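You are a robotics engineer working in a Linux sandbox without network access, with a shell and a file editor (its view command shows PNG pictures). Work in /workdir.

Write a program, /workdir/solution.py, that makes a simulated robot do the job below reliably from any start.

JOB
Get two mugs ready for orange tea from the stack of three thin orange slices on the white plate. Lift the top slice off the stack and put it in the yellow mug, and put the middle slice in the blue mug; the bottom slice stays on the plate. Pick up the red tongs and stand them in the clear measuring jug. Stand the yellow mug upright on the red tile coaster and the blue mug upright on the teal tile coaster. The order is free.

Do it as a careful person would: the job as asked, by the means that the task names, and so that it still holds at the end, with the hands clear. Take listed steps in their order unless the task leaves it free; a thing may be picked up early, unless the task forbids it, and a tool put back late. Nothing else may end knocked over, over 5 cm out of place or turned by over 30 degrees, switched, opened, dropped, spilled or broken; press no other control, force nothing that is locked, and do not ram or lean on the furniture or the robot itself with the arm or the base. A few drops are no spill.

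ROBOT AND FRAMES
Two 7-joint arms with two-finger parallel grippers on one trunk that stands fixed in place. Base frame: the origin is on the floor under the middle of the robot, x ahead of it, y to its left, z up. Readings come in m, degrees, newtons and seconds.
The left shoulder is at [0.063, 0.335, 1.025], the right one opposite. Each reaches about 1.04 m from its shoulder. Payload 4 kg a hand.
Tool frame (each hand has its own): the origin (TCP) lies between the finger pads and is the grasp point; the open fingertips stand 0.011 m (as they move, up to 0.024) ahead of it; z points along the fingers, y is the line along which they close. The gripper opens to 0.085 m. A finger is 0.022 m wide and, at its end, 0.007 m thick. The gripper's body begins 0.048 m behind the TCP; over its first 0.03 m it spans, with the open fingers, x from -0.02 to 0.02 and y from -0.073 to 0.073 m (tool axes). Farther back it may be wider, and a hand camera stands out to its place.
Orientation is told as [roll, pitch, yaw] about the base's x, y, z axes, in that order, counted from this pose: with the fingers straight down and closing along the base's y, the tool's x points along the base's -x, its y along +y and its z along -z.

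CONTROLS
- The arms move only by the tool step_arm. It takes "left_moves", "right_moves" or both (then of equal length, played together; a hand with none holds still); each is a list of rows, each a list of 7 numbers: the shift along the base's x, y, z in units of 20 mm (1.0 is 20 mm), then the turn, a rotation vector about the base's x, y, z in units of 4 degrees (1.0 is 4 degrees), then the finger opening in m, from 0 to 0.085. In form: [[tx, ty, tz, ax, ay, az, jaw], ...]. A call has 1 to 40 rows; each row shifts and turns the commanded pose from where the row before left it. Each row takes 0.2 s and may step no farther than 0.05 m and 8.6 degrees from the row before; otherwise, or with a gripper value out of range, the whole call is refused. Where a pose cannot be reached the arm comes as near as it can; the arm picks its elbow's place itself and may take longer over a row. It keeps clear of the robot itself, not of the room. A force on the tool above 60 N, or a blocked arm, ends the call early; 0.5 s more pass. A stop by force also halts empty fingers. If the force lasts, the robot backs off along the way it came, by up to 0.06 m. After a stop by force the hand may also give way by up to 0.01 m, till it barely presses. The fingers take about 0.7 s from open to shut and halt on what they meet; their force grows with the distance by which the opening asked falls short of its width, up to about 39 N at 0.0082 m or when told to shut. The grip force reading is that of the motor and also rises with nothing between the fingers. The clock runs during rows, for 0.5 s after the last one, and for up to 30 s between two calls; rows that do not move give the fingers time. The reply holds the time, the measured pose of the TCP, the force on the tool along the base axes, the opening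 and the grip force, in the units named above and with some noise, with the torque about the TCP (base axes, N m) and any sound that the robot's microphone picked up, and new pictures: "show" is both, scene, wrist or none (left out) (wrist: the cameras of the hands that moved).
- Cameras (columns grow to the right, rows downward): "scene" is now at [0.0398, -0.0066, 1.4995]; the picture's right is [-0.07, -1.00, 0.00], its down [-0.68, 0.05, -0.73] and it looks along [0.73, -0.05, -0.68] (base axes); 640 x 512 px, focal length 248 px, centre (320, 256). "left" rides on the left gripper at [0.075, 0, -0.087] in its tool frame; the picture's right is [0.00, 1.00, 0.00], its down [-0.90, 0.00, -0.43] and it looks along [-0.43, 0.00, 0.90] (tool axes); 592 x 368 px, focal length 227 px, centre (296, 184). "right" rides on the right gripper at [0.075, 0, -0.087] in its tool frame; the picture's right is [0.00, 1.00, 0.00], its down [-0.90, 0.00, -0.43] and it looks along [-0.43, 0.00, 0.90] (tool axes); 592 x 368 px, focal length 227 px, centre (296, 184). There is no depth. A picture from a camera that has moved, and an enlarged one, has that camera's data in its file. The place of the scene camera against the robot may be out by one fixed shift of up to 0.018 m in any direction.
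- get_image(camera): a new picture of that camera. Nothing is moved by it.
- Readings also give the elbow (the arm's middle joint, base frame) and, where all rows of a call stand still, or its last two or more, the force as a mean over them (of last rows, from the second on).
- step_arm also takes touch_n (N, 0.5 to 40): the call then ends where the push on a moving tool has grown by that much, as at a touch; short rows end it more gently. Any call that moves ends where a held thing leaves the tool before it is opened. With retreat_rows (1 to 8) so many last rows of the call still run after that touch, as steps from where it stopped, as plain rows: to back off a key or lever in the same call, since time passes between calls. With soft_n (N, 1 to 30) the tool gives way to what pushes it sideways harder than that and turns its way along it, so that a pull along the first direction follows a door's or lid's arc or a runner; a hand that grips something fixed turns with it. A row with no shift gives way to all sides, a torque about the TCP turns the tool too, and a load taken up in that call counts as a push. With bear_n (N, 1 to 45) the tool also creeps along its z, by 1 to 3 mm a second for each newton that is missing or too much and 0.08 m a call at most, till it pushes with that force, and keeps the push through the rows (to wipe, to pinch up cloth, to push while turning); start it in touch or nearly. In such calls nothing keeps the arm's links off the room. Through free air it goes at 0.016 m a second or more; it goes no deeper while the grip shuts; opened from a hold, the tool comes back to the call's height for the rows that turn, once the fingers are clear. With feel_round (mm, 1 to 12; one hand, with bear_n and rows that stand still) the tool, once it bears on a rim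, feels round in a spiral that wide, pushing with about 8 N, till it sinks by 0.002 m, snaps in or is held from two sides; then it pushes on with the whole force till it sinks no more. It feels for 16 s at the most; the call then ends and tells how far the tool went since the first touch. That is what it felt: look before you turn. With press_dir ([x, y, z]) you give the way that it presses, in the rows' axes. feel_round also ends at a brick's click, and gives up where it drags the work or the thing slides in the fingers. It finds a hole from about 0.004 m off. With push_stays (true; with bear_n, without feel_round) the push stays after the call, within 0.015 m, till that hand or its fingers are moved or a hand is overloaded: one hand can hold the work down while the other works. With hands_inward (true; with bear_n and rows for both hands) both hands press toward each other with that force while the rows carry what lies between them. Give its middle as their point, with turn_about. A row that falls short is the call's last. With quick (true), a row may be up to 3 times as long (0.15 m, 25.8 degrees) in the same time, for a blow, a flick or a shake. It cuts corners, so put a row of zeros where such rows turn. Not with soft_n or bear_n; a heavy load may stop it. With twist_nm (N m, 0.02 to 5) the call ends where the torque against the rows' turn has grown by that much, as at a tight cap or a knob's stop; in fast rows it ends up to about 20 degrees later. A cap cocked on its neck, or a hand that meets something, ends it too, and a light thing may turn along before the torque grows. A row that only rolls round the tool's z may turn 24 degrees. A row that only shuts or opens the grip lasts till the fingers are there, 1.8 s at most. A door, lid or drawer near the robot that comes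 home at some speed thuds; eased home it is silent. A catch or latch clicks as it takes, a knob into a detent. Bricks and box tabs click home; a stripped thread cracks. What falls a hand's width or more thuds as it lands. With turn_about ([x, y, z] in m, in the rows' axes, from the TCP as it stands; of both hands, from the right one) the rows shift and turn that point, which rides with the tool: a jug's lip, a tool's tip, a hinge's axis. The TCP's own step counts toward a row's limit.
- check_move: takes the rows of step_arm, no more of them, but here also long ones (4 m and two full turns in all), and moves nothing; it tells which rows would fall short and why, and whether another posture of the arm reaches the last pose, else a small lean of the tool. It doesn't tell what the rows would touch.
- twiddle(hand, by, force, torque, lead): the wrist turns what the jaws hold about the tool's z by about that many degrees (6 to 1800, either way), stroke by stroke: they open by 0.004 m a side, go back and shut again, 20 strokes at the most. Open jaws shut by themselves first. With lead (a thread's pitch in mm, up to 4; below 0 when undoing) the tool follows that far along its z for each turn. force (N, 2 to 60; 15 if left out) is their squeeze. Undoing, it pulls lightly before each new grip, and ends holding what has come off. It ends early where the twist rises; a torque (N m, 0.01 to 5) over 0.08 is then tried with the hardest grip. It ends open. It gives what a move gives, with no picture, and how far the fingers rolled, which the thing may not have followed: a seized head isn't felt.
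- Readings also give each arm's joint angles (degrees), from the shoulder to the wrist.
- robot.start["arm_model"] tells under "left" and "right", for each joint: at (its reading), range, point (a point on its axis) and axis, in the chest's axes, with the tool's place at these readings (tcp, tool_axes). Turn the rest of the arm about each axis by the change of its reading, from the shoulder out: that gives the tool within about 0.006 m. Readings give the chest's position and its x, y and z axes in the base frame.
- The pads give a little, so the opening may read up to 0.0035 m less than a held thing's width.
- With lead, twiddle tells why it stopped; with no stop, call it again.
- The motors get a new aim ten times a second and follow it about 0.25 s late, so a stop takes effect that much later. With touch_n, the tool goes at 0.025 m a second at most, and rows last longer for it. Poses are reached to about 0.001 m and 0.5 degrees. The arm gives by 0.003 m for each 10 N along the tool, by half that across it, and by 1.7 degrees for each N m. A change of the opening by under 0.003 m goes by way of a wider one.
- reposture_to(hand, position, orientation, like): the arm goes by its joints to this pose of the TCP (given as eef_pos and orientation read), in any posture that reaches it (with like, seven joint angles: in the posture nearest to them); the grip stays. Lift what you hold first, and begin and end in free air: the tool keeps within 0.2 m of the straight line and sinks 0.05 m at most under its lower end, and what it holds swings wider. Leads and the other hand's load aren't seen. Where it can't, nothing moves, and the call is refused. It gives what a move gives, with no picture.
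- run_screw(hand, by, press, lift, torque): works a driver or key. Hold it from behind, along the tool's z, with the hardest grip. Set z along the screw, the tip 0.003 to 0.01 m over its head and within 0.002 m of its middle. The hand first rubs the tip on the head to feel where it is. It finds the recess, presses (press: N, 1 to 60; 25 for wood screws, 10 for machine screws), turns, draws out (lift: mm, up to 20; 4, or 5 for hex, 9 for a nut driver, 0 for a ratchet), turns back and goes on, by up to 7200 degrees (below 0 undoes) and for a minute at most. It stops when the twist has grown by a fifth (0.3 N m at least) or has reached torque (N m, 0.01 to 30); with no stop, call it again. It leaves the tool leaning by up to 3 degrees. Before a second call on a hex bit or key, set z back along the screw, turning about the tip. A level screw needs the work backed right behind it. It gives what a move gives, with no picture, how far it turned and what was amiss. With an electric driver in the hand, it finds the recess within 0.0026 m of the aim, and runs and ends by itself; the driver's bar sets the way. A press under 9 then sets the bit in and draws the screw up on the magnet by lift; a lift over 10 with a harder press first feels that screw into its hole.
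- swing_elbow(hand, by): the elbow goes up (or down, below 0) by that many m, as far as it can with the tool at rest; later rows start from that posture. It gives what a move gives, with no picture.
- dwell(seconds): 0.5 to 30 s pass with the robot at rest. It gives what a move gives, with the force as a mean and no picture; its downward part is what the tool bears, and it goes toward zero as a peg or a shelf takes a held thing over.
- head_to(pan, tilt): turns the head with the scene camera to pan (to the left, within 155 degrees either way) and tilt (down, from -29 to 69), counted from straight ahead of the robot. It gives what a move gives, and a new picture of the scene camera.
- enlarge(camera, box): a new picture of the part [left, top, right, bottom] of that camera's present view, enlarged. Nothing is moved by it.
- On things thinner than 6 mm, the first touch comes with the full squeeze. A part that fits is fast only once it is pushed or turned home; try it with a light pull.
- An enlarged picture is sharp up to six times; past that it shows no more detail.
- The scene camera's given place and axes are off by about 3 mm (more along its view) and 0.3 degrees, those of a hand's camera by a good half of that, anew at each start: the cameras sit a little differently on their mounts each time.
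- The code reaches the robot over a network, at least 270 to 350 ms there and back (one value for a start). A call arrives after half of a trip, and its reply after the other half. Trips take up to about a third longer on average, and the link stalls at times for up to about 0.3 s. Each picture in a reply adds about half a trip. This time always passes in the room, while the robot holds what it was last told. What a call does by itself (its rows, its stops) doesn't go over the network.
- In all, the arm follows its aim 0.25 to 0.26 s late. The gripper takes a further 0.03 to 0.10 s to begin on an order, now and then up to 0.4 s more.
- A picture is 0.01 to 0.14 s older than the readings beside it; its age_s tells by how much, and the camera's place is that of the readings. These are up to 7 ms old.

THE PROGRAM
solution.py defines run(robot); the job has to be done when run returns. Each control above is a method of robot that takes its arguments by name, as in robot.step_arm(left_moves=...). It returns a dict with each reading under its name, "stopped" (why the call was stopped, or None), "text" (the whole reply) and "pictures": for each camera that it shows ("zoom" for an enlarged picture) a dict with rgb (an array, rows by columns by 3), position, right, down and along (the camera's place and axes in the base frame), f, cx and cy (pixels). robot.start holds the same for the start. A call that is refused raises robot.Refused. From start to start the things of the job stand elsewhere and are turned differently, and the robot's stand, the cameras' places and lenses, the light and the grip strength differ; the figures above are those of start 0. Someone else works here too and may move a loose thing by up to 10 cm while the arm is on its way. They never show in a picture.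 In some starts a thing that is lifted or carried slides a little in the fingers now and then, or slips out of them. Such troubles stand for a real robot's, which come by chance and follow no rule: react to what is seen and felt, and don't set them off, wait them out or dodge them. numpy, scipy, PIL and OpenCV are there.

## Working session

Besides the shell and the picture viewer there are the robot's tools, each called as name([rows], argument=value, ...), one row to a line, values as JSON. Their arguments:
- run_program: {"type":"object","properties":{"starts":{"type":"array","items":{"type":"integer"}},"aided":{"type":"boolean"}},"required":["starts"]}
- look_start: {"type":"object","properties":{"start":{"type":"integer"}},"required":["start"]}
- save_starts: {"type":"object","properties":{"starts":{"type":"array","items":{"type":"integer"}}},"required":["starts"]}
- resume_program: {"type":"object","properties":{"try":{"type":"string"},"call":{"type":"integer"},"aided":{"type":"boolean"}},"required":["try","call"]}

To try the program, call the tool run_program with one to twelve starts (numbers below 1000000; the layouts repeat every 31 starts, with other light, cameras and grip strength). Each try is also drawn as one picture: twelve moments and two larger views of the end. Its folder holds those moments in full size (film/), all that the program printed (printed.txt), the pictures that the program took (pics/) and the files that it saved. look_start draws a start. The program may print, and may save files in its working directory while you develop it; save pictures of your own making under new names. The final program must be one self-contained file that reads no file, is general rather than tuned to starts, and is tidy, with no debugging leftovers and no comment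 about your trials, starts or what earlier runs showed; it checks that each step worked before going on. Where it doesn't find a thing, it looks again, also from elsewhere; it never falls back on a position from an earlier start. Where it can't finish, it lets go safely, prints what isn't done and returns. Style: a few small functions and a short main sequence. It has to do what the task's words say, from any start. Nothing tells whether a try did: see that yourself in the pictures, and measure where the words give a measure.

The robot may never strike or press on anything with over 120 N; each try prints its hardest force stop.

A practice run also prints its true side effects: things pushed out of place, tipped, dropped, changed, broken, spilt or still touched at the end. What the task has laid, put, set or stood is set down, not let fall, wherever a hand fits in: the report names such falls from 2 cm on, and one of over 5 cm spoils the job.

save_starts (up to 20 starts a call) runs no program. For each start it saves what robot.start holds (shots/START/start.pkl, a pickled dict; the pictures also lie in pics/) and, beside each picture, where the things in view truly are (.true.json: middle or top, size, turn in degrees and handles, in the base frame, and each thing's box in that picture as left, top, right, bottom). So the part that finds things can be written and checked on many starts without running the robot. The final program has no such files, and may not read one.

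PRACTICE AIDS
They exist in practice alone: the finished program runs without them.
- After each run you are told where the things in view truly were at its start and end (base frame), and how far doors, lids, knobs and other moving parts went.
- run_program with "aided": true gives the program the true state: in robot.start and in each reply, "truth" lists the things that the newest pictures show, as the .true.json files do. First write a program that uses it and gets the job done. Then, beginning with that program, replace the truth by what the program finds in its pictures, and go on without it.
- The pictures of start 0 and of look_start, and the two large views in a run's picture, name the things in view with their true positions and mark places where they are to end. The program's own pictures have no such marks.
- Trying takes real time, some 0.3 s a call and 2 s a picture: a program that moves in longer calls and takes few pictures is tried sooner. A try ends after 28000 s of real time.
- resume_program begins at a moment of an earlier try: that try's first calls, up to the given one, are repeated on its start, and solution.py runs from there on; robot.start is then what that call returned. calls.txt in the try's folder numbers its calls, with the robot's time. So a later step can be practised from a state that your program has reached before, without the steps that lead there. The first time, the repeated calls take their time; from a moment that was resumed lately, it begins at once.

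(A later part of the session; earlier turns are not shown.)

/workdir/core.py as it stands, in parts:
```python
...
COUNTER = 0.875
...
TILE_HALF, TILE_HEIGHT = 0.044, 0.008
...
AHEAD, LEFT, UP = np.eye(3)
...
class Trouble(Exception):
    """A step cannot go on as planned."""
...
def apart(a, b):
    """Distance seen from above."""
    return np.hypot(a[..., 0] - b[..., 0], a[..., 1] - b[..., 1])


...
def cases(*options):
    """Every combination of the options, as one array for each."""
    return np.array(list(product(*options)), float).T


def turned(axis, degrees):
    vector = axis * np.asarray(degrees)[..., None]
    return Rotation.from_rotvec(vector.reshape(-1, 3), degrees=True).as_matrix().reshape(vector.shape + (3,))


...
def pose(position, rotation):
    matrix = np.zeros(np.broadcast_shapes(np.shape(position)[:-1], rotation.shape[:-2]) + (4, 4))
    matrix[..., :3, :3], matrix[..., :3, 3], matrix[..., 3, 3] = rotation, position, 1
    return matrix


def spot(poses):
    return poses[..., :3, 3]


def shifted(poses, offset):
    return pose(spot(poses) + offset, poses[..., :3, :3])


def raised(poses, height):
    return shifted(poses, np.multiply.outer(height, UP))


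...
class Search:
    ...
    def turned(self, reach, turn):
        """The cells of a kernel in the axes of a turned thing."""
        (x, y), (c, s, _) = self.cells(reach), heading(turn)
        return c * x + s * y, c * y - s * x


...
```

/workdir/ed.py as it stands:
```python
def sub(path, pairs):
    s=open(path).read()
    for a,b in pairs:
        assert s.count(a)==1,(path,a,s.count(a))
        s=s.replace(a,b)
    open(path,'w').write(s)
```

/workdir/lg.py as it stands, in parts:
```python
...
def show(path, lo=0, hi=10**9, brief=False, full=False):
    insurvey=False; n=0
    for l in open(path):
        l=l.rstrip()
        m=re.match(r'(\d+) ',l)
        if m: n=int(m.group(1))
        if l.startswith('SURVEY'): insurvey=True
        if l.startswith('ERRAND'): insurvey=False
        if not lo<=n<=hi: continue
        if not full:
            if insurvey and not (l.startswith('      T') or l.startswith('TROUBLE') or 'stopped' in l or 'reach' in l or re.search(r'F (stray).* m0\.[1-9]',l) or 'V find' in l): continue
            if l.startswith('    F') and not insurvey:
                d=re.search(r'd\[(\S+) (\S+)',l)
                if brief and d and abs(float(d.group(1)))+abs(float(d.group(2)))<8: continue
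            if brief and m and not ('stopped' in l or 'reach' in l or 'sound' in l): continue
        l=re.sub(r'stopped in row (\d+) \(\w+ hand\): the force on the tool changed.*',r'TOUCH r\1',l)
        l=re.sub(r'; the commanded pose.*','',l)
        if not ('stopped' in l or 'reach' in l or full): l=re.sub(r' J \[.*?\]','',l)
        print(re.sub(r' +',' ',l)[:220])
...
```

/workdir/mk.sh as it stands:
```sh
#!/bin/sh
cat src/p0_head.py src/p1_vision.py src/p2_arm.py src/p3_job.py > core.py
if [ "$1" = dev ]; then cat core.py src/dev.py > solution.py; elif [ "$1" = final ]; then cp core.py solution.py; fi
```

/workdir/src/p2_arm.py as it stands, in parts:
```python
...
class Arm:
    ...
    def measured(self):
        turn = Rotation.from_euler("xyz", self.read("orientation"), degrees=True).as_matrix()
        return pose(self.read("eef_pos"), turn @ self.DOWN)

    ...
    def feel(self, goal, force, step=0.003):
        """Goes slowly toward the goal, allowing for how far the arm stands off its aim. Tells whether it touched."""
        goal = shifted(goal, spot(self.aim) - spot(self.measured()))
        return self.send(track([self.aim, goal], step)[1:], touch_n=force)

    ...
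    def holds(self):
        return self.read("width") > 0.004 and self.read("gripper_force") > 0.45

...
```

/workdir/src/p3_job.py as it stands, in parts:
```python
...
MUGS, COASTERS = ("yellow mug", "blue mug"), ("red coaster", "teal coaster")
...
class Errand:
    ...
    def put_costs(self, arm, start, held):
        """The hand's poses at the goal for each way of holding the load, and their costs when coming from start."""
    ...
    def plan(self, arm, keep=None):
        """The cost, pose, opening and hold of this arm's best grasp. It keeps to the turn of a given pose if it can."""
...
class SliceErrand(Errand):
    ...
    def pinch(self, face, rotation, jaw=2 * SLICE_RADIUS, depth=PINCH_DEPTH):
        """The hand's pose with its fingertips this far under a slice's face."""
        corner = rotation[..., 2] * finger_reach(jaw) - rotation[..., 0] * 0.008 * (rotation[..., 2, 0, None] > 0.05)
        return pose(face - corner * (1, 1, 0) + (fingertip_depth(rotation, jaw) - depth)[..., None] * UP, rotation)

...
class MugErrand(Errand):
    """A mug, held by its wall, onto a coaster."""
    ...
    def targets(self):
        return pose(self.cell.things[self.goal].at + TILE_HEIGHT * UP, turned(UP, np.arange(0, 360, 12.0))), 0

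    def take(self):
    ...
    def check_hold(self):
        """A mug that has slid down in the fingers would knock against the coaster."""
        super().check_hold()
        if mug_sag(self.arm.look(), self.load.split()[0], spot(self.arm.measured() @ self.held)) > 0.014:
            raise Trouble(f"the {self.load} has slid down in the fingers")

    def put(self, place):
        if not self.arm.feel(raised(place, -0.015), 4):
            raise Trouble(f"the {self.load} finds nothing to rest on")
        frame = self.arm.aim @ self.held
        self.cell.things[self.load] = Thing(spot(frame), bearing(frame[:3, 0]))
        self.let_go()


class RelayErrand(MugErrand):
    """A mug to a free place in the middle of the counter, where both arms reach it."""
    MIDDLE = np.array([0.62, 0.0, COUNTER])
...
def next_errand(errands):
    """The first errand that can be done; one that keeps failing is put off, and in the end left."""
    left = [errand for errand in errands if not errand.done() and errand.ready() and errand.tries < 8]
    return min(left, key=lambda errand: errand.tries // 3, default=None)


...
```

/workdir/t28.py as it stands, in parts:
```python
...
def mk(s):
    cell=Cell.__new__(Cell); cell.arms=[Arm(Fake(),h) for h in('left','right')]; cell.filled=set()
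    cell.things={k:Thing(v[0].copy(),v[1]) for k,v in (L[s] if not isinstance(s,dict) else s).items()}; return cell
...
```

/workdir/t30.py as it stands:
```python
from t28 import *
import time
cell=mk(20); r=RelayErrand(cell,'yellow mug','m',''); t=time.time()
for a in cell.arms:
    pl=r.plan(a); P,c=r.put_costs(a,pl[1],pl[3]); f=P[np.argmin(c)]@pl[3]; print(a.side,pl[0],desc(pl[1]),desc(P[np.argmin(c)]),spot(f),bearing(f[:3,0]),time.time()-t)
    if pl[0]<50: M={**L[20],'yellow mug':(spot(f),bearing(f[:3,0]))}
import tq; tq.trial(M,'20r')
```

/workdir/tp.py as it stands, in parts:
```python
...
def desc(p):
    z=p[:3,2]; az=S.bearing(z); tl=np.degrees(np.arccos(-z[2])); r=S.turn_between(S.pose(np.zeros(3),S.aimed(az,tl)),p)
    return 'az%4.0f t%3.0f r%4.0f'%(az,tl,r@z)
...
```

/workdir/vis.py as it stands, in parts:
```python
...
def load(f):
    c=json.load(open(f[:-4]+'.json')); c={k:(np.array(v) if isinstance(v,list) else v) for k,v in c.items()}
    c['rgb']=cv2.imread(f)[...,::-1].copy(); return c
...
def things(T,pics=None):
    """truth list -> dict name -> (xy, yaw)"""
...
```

```bash
cd /workdir && for d in runs/036_start46 runs/037_start140; do echo == $d; ls $d; tail -n 32 $d/solution.py | cut -c1-170; done; cat runs/037_start14[012]/printed.txt | cut -c1-260 | head -20;  grep -B3 -A2 "left the tool" runs/042_start83/log.txt | head -22 | sed 's/stopped in row/STOP/; s/; the commanded.*//' | cut -c1-190
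```

```text
== runs/036_start46
calls.txt
film.png
printed.txt
solution.py
import numpy as np
def run(robot):
    def g(jaws, dz=0):
        return robot.step_arm(right_moves=[[0,0,dz/20/len(jaws),0,0,0,j/1000] for j in jaws])
    def s(o, t): return "%.1f:%.1f/%.1f%s" % (o["clock"] - t, o["right_width"]*1000, o["right_gripper_force"], "L" if o["stopped"] else "")
    c = 58.7
    out = []
    for i in range(60):
        t = g([c + 3.7])["clock"]
        a = g([c + 0.6])
        o = g([c - 2.5])
        if a["stopped"] or a["clock"] - t > 1.85: out.append("(" + s(a, t) + ")")
        out.append(s(o, a["clock"]))
        if not o["stopped"] and o["right_gripper_force"] < 1.2:
            c -= 1; out.append("c=%.1f" % c)
    print(*out)
    g([80])
== runs/037_start140
calls.txt
film.png
log.txt
pinch.json
printed.txt
solution.py
def fit_tongs(view, frame, spread, _f=fit_tongs):
    import pickle
    t = _time.process_time(); o = _f(view, frame, spread); _log("  V fit_tongs", spread, "%.3f m%.2f" % o, "%.2fs" % (_time.process_time() - t))
    _TO.append(dict(red=view.colour["red"].astype(np.float16), free=view.free.astype(np.float16), eye=view.eye, matrix=view.matrix, centre=view.centre, focal=view.focal, 
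                    truth=[x for a in _ARMS if spread == spread for x in a.reading.get("truth", []) if "tongs" in x["name"] and a.reading["clock"] == max(b.reading["clock
    pickle.dump(_TO, open("to.pkl", "wb")); return o


def _take(self):
    arm, rotation, foot = self.arm, self.grasp[:3, :3], self.foot()
    top = self.feel_top(foot, rotation)
    self.lower_fingers(foot + top * UP, rotation, self.PINCH_DEPTH)
    r, side = self.cell.robot.r, arm.side
    def g(jaws, turns=None):
        return r.step_arm(**{side + "_moves": [[0, 0, 0, 0, 0, (turns[i] if turns else 0) / 4, j / 1000] for i, j in enumerate(jaws)]})
    c, out = 59.0, []
    for i in range(48):
        v = (i + i // 6) % 6
        t = g([c + 7])["clock"]
        ask = c - (1.5, 2.5, 5, 6.5, 3.5, 3.5)[v]
        if v < 4: o = g([ask] * 2)
        elif v == 4: o = g([ask] * 4, [1, -1, -1, 1])
        else: o = g(list(np.linspace(c + 7, ask, 11)[1:]) + [ask] * 2, [1, -1, -1, 1] * 3)
        p = r.dwell(seconds=0.5)
        w, f = p[side + "_width"] * 1000, p[side + "_gripper_force"]
        out.append((v, round(c, 1), round(ask, 1), round(o["clock"] - t, 1), round(o[side + "_width"] * 1000, 1), o[side + "_gripper_force"], bool(o["stopped"]), round(w,
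        if 1.0 < f < 14: c += (0.8 if abs(w + f / 2.3 - c) > 1.2 else 0.3) * (w + f / 2.3 - c)
        elif f <= 1.0 and w < c: c = w
        _json.dump(out, open("pinch.json", "w"))
    g([80])
    raise _Cap()
SliceErrand.take = _take
cap
cap
cap
17 t58 r 9 touch [ 0.738 -0.309  0.922] err [-0.2 -1.1 0.5] jaw 0.080 w 0.0804 g 0.0 F [-0 -0 0] J [-6 50 -15 54 11 67 8] 
18 t60 r 3 touch [ 0.738 -0.308  0.917] err [0.2 -1.0 -0.2] jaw 0.080 w 0.0801 g 0.0 F [-0 0 0] J [-6 51 -15 54 11 67 8] 
19 t62 r 2  [ 0.738 -0.308  0.918] err [0.1 -0.9 -0.1] jaw 0.067 w 0.0673 g 0.1 F [1 -0 -0] J [-6 51 -15 54 11 67 8] 
20 t64 r 2  [ 0.738 -0.308  0.918] err [0.1 -1.0 0.3] jaw 0.057 w 0.0567 g 0.0 F [1 -0 0] J [-6 51 -15 54 11 67 8] STOP 2 (right hand): the held thing left the tool
21 t65 r 2  [ 0.738 -0.308  0.918] err [0.0 -0.1 0.3] jaw 0.067 w 0.0668 g 0.1 F [0 0 0] J [-6 51 -15 54 11 67 8] 
22 t66 r 2  [ 0.738 -0.308  0.918] err [0.0 -0.1 0.2] jaw 0.057 w 0.0570 g 0.1 F [0 -1 0] J [-6 51 -15 54 11 67 8] 
--
50 t152 r 9 touch [ 0.738 -0.315  0.921] err [0.2 -0.7 -1.6] jaw 0.080 w 0.0807 g 0.1 F [-1 1 -0] J [5 52 0 48 8 73 -51] 
51 t153 r 3 touch [ 0.737 -0.313  0.919] err [0.6 -0.3 -0.8] jaw 0.080 w 0.0807 g 0.1 F [-0 -0 -0] J [5 52 0 49 8 73 -52] 
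52 t155 r 2  [ 0.737 -0.313  0.918] err [0.5 -0.6 -1.7] jaw 0.066 w 0.0668 g 0.1 F [-0 0 -0] J [5 52 0 49 8 73 -52] 
53 t157 r 2  [ 0.737 -0.313  0.918] err [0.4 -0.5 -1.5] jaw 0.056 w 0.0609 g 0.0 F [-0 0 -0] J [5 52 0 49 8 73 -52] STOP 2 (right hand): the held thing left the tool
54 t158 r 2  [ 0.737 -0.313  0.918] err [0.0 -0.1 0.0] jaw 0.066 w 0.0669 g 0.2 F [-1 0 -0] J [5 52 0 49 8 73 -52] 
55 t160 r 2  [ 0.737 -0.313  0.918] err [0.0 -0.1 0.0] jaw 0.056 w 0.0566 g 0.1 F [-0 1 0] J [5 52 0 49 8 73 -52] 
--
83 t246 r 9 touch [ 0.737 -0.306  0.921] err [0.9 1.3 0.1] jaw 0.080 w 0.0800 g 0.1 F [-0 -1 -1] J [-7 55 -16 45 4 76 58] 
84 t247 r 3 touch [ 0.735 -0.307  0.918] err [0.4 0.1 -0.2] jaw 0.080 w 0.0800 g 0.1 F [0 -2 0] J [-8 54 -16 46 4 76 58] 
85 t248 r 2  [ 0.735 -0.307  0.918] err [0.5 0.2 0.1] jaw 0.066 w 0.0660 g 0.0 F [1 2 -0] J [-8 54 -16 46 4 76 58] 
86 t250 r 2  [ 0.735 -0.307  0.918] err [0.5 0.2 0.1] jaw 0.056 w 0.0562 g 0.0 F [0 0 -1] J [-8 54 -16 46 4 76 58] STOP 2 (right hand): the held thing left the tool
87 t252 r 2  [ 0.735 -0.307  0.918] err [0.1 -0.1 0.2] jaw 0.066 w 0.0657 g 0.0 F [-0 0 -0] J [-8 54 -16 46 4 76 58] 
88 t253 r 2  [ 0.735 -0.307  0.918] err [0.1 -0.1 0.2] jaw 0.056 w 0.0561 g 0.1 F [-0 0 0] J [-8 54 -16 46 4 76 58] 
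--
172 t490 l 1 look [0.87  0.283 0.946] err [0.2 -0.9 0.6] jaw 0.000 w 0.0109 g 33.4 F [-0 0 -1] J [4 60 -2 31 7 63 -28] 
```

```bash
cd /workdir && python3 - <<'E'
import json,glob,collections,numpy as np
R=collections.defaultdict(list)
for f in sorted(glob.glob('runs/037_*/pinch.json')):
    D=json.load(open(f)); print(f[5:-11],len(D),sum(d[6] for d in D),' '.join('%d%s'%(d[0],'L') for d in D if d[6]),'c end',D[-1][1])
    for d in D: R[d[0]].append(d)
for v,D in sorted(R.items()):
    print(v,len(D),'L',sum(d[6] for d in D),'F<1',sum(d[8]<1 for d in D),'F>14',sum(d[8]>14 for d in D),'medF',np.median([d[8] for d in D]),'dur',np.percentile([d[3] for d in D],[10,50,90]), 'durL',[d[3] for d in D if d[6]])
E
cat runs/036_start46/printed.txt | cut -c1-900
```

```text
037_start140 48 8 3L 4L 0L 4L 5L 5L 1L 1L c end 48.1
037_start141 48 3 0L 4L 0L c end 54.3
037_start142 48 9 1L 1L 2L 0L 4L 5L 5L 4L 4L c end 38.0
037_start143 48 2 0L 0L c end 58.0
037_start155 48 3 0L 0L 0L c end 59.1
037_start156 48 3 1L 0L 0L c end 55.1
037_start157 48 10 1L 5L 1L 5L 5L 5L 0L 1L 1L 5L c end 46.8
037_start158 48 5 5L 5L 5L 0L 5L c end 50.2
037_start159 48 1 0L c end 59.1
037_start160 48 3 1L 5L 1L c end 55.3
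0 80 L 14 F<1 18 F>14 0 medF 1.4 dur [1.4 1.5 2.1] durL [2.1, 1.9, 2.2, 2.3, 2.1, 2.1, 2.2, 2.2, 2.2, 2.0, 2.0, 2.0, 2.0, 2.4]
1 80 L 11 F<1 5 F>14 0 medF 2.45 dur [1.4 1.5 2.1] durL [2.1, 2.2, 2.0, 2.3, 2.1, 2.0, 2.2, 2.2, 2.2, 2.1, 2.0]
2 80 L 1 F<1 0 F>14 0 medF 6.3 dur [1.4 1.5 2.1] durL [2.4]
3 80 L 1 F<1 0 F>14 2 medF 8.95 dur [1.4 1.9 2.2] durL [2.5]
4 80 L 6 F<1 4 F>14 0 medF 2.95 dur [1.6 1.7 2.1] durL [2.3, 2.4, 2.0, 2.4, 2.0, 2.1]
5 80 L 14 F<1 2 F>14 0 medF 3.9 dur [3.2 3.3 3.8] durL [3.8, 3.9, 3.6, 3.7, 3.6, 3.8, 3.5, 3.7, 3.9, 3.8, 3.6, 3.7, 4.1, 3.9]
2.1:57.2/2.5L 1.5:56.9/3.1 1.9:56.3/0.1L 1.1:56.9/0.0 c=57.7 1.0:54.4/4.4 1.1:55.7/1.5 1.0:56.0/1.2 1.1:54.5/4.9 1.6:55.6/1.2 1.5:54.4/3.2 1.5:55.3/0.9 c=56.7 2.0:54.7/1.6L 1.6:55.3/1.3 1.5:55.5/0.6 c=55.7 1.6:53.8/1.8 1.2:50.9/26.5 1.5:53.5/0.1 c=54.7 1.0:51.6/4.6 1.7:52.8/1.8 1.5:51.7/3.6 1.1:50.5/22.7 1.5:52.9/0.4 c=53.7 2.0:51.2/1.1L 1.5:51.6/1.2 1.1:52.0/0.8 c=52.7 1.2:47.1/4.4 1.6:50.3/1.9 1.0:50.6/1.5 1.7:51.4/0.9 c=51.7 1.0:49.4/3.0 1.5:52.1/0.0 c=50.7 1.5:48.5/2.7 1.7:50.0/0.2 c=49.7 1.2:47.6/4.4 2.0:47.9/0.8L 1.5:47.4/1.8 1.6:48.0/1.9 1.0:47.4/2.3 1.6:46.8/4.0 1.0:47.6/1.6 1.6:48.3/0.8 c=48.7 1.5:46.7/3.1 1.6:60.1/0.2 c=47.7 1.3:45.7/5.3 2.0:46.5/4.6L 2.2:46.4/4.9L 1.6:48.0/0.7 c=46.7 1.3:42.9/31.4 1.6:52.7/0.0 c=45.7 1.8:46.4/0.1 c=44.7 1.8:43.0/23.8 1.9:56.8/0.0 c=43.7 1.8:42.7/5.9 1.9:43.1/5.0 2.3:42.7/3.6L 1.6:42.4/4.7 1.5:42.1/5.3 1.6:42.9/5.3 1.5:42.4/5.6 1.1:42.3/5.2
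```

```bash
cd /workdir && python3 - <<'E'
from ed import sub
sub('src/p2_arm.py',[("goal = shifted(goal, spot(self.aim) - spot(self.measured()))","goal = shifted(goal, (spot(self.aim) - spot(self.measured())).clip(-0.005, 0.005))")])
sub('src/p3_job.py',[
('''        return pose(self.cell.things[self.goal].at + TILE_HEIGHT * UP, turned(UP, np.arange(0, 360, 12.0))), 0
''','''        """The coaster's middle, or a little short of it where the arm barely reaches."""
        short, turn = cases((0, 0.006), range(0, 360, 12))
        return pose(self.cell.things[self.goal].at + TILE_HEIGHT * UP - short[:, None] * AHEAD, turned(UP, turn)), 30 * short
'''),
('''            raise Trouble(f"the {self.load} has slid down in the fingers")
''','''            raise Trouble(f"the {self.load} has slid down in the fingers")

    def deliver(self):
        """At full stretch the arm sinks under a mug. That will do if the mug is over its coaster by then."""
        try:
            return super().deliver()
        except Trouble:
            foot = spot(self.arm.aim @ self.held)
            if not self.arm.holds() or apart(foot, self.cell.things[self.goal].at) > 0.013:
                raise
            return raised(self.arm.aim, COUNTER + TILE_HEIGHT - foot[2])
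'''),
("errand.tries < 8]","errand.tries < 10]"),
("errand.tries // 3","errand.tries // 5")])
E
./mk.sh dev; python3 t30.py | cut -c1-150; python3 - <<'E'
import os,sys; os.chdir('/workdir'); sys.path.insert(0,'.')
from t28 import *
for s in L:
    cell=mk(s)
    for m,c in zip(MUGS,COASTERS):
        e=MugErrand(cell,m,c,''); arm,pl=min(((a,e.plan(a)) for a in cell.arms),key=lambda c:c[1][0]); P,k=e.put_costs(arm,pl[1],pl[3]); p=P[np.argmin(k)]
        d=apart(spot(p),cell.things[c].at)
        if d>.001 or apart(spot(p),arm.shoulder)>.9: print(s,m,arm.side,'%.1f'%pl[0],desc(pl[1]),desc(p),'short %.3f dist %.3f'%(d,apart(spot(p),arm.shoulder)))
E
grep -h "touch" runs/039_*/log.txt -B1 | grep -v touch | grep -o "err \[[^]]*\]" | tr -d 'er[]' | awk '{m=0; for(i=1;i<=3;i++){a=$i<0?-$i:$i; if(a>m)m=a}; h[int(m)]++} END{for(k in h) printf "%s:%s ",k,h[k]}'
```

```text
left 0.6824515684565627 az -36 t 35 r   0 az -54 t 35 r   0 [0.67  0.1   0.875] -30.000000000000025 0.8561723232269287
right 3.0304120039402376 az  24 t 77 r   0 az -24 t 77 r  -0 [0.62  0.15  0.875] -59.999999999999986 1.5475215911865234
20r stack yellow r 1.0 az  15 t 20 r   0 | az  15 t 28 r  -0 rise 0.07 len 0.40 xmin 0.62 | J2 49 J3 18 J5 25 J6 30 J7 41 gap 0.24 clear 0.024 -0.001 
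20r stack blue m r 0.9 az -15 t 20 r  -0 | az -15 t 20 r   0 rise 0.08 len 0.54 xmin 0.51 | J2 51 J3 10 J5 24 J6 30 J7 65 gap 0.22 clear 0.021 0.000 0
20r yellow red co l 5.2 az -96 t 77 r  -0 | az -24 t 77 r   0 rise 0.00 len 0.41 xmin 0.74 | J2 74 J3 58 J5 134 J6 15 J7 145 gap 0.02 clear 0.032 0.00
20r blue m teal c r 5.6 az -48 t 77 r  -0 | az   8 t 77 r  -0 rise 0.00 len 0.50 xmin 0.69 | J2 76 J3 54 J5 136 J6 8 J7 153 gap 0.09 clear 0.032 0.007
20r tongs jug l 2.8 az -18 t 25 r   0 | az  90 t 48 r-180 rise 0.29 len 0.55 xmin 0.60 HINGE roll 0 | J2 58 J3 22 J5 54 J6 31 J7 92 gap 0.11 clear 0.0
4 yellow mug right 1.8 az  72 t 45 r   0 az  25 t 45 r   0 short 0.006 dist 0.895
4 blue mug right 2.3 az -24 t 54 r  -0 az -14 t 54 r  -0 short 0.006 dist 0.915
11 blue mug right 2.1 az  96 t 54 r   0 az  40 t 54 r   0 short 0.006 dist 0.921
14 blue mug right 1.1 az  72 t 45 r   0 az  19 t 45 r   0 short 0.006 dist 0.895
20 yellow mug left 6.7 az  48 t 77 r   0 az   0 t 77 r   0 short 0.006 dist 0.989
20 blue mug right 5.6 az -48 t 77 r  -0 az   8 t 77 r  -0 short 0.006 dist 0.997
21 yellow mug left 2.5 az  24 t 54 r   0 az  -0 t 54 r   0 short 0.006 dist 0.931
0:33 1:43 2:1 
```

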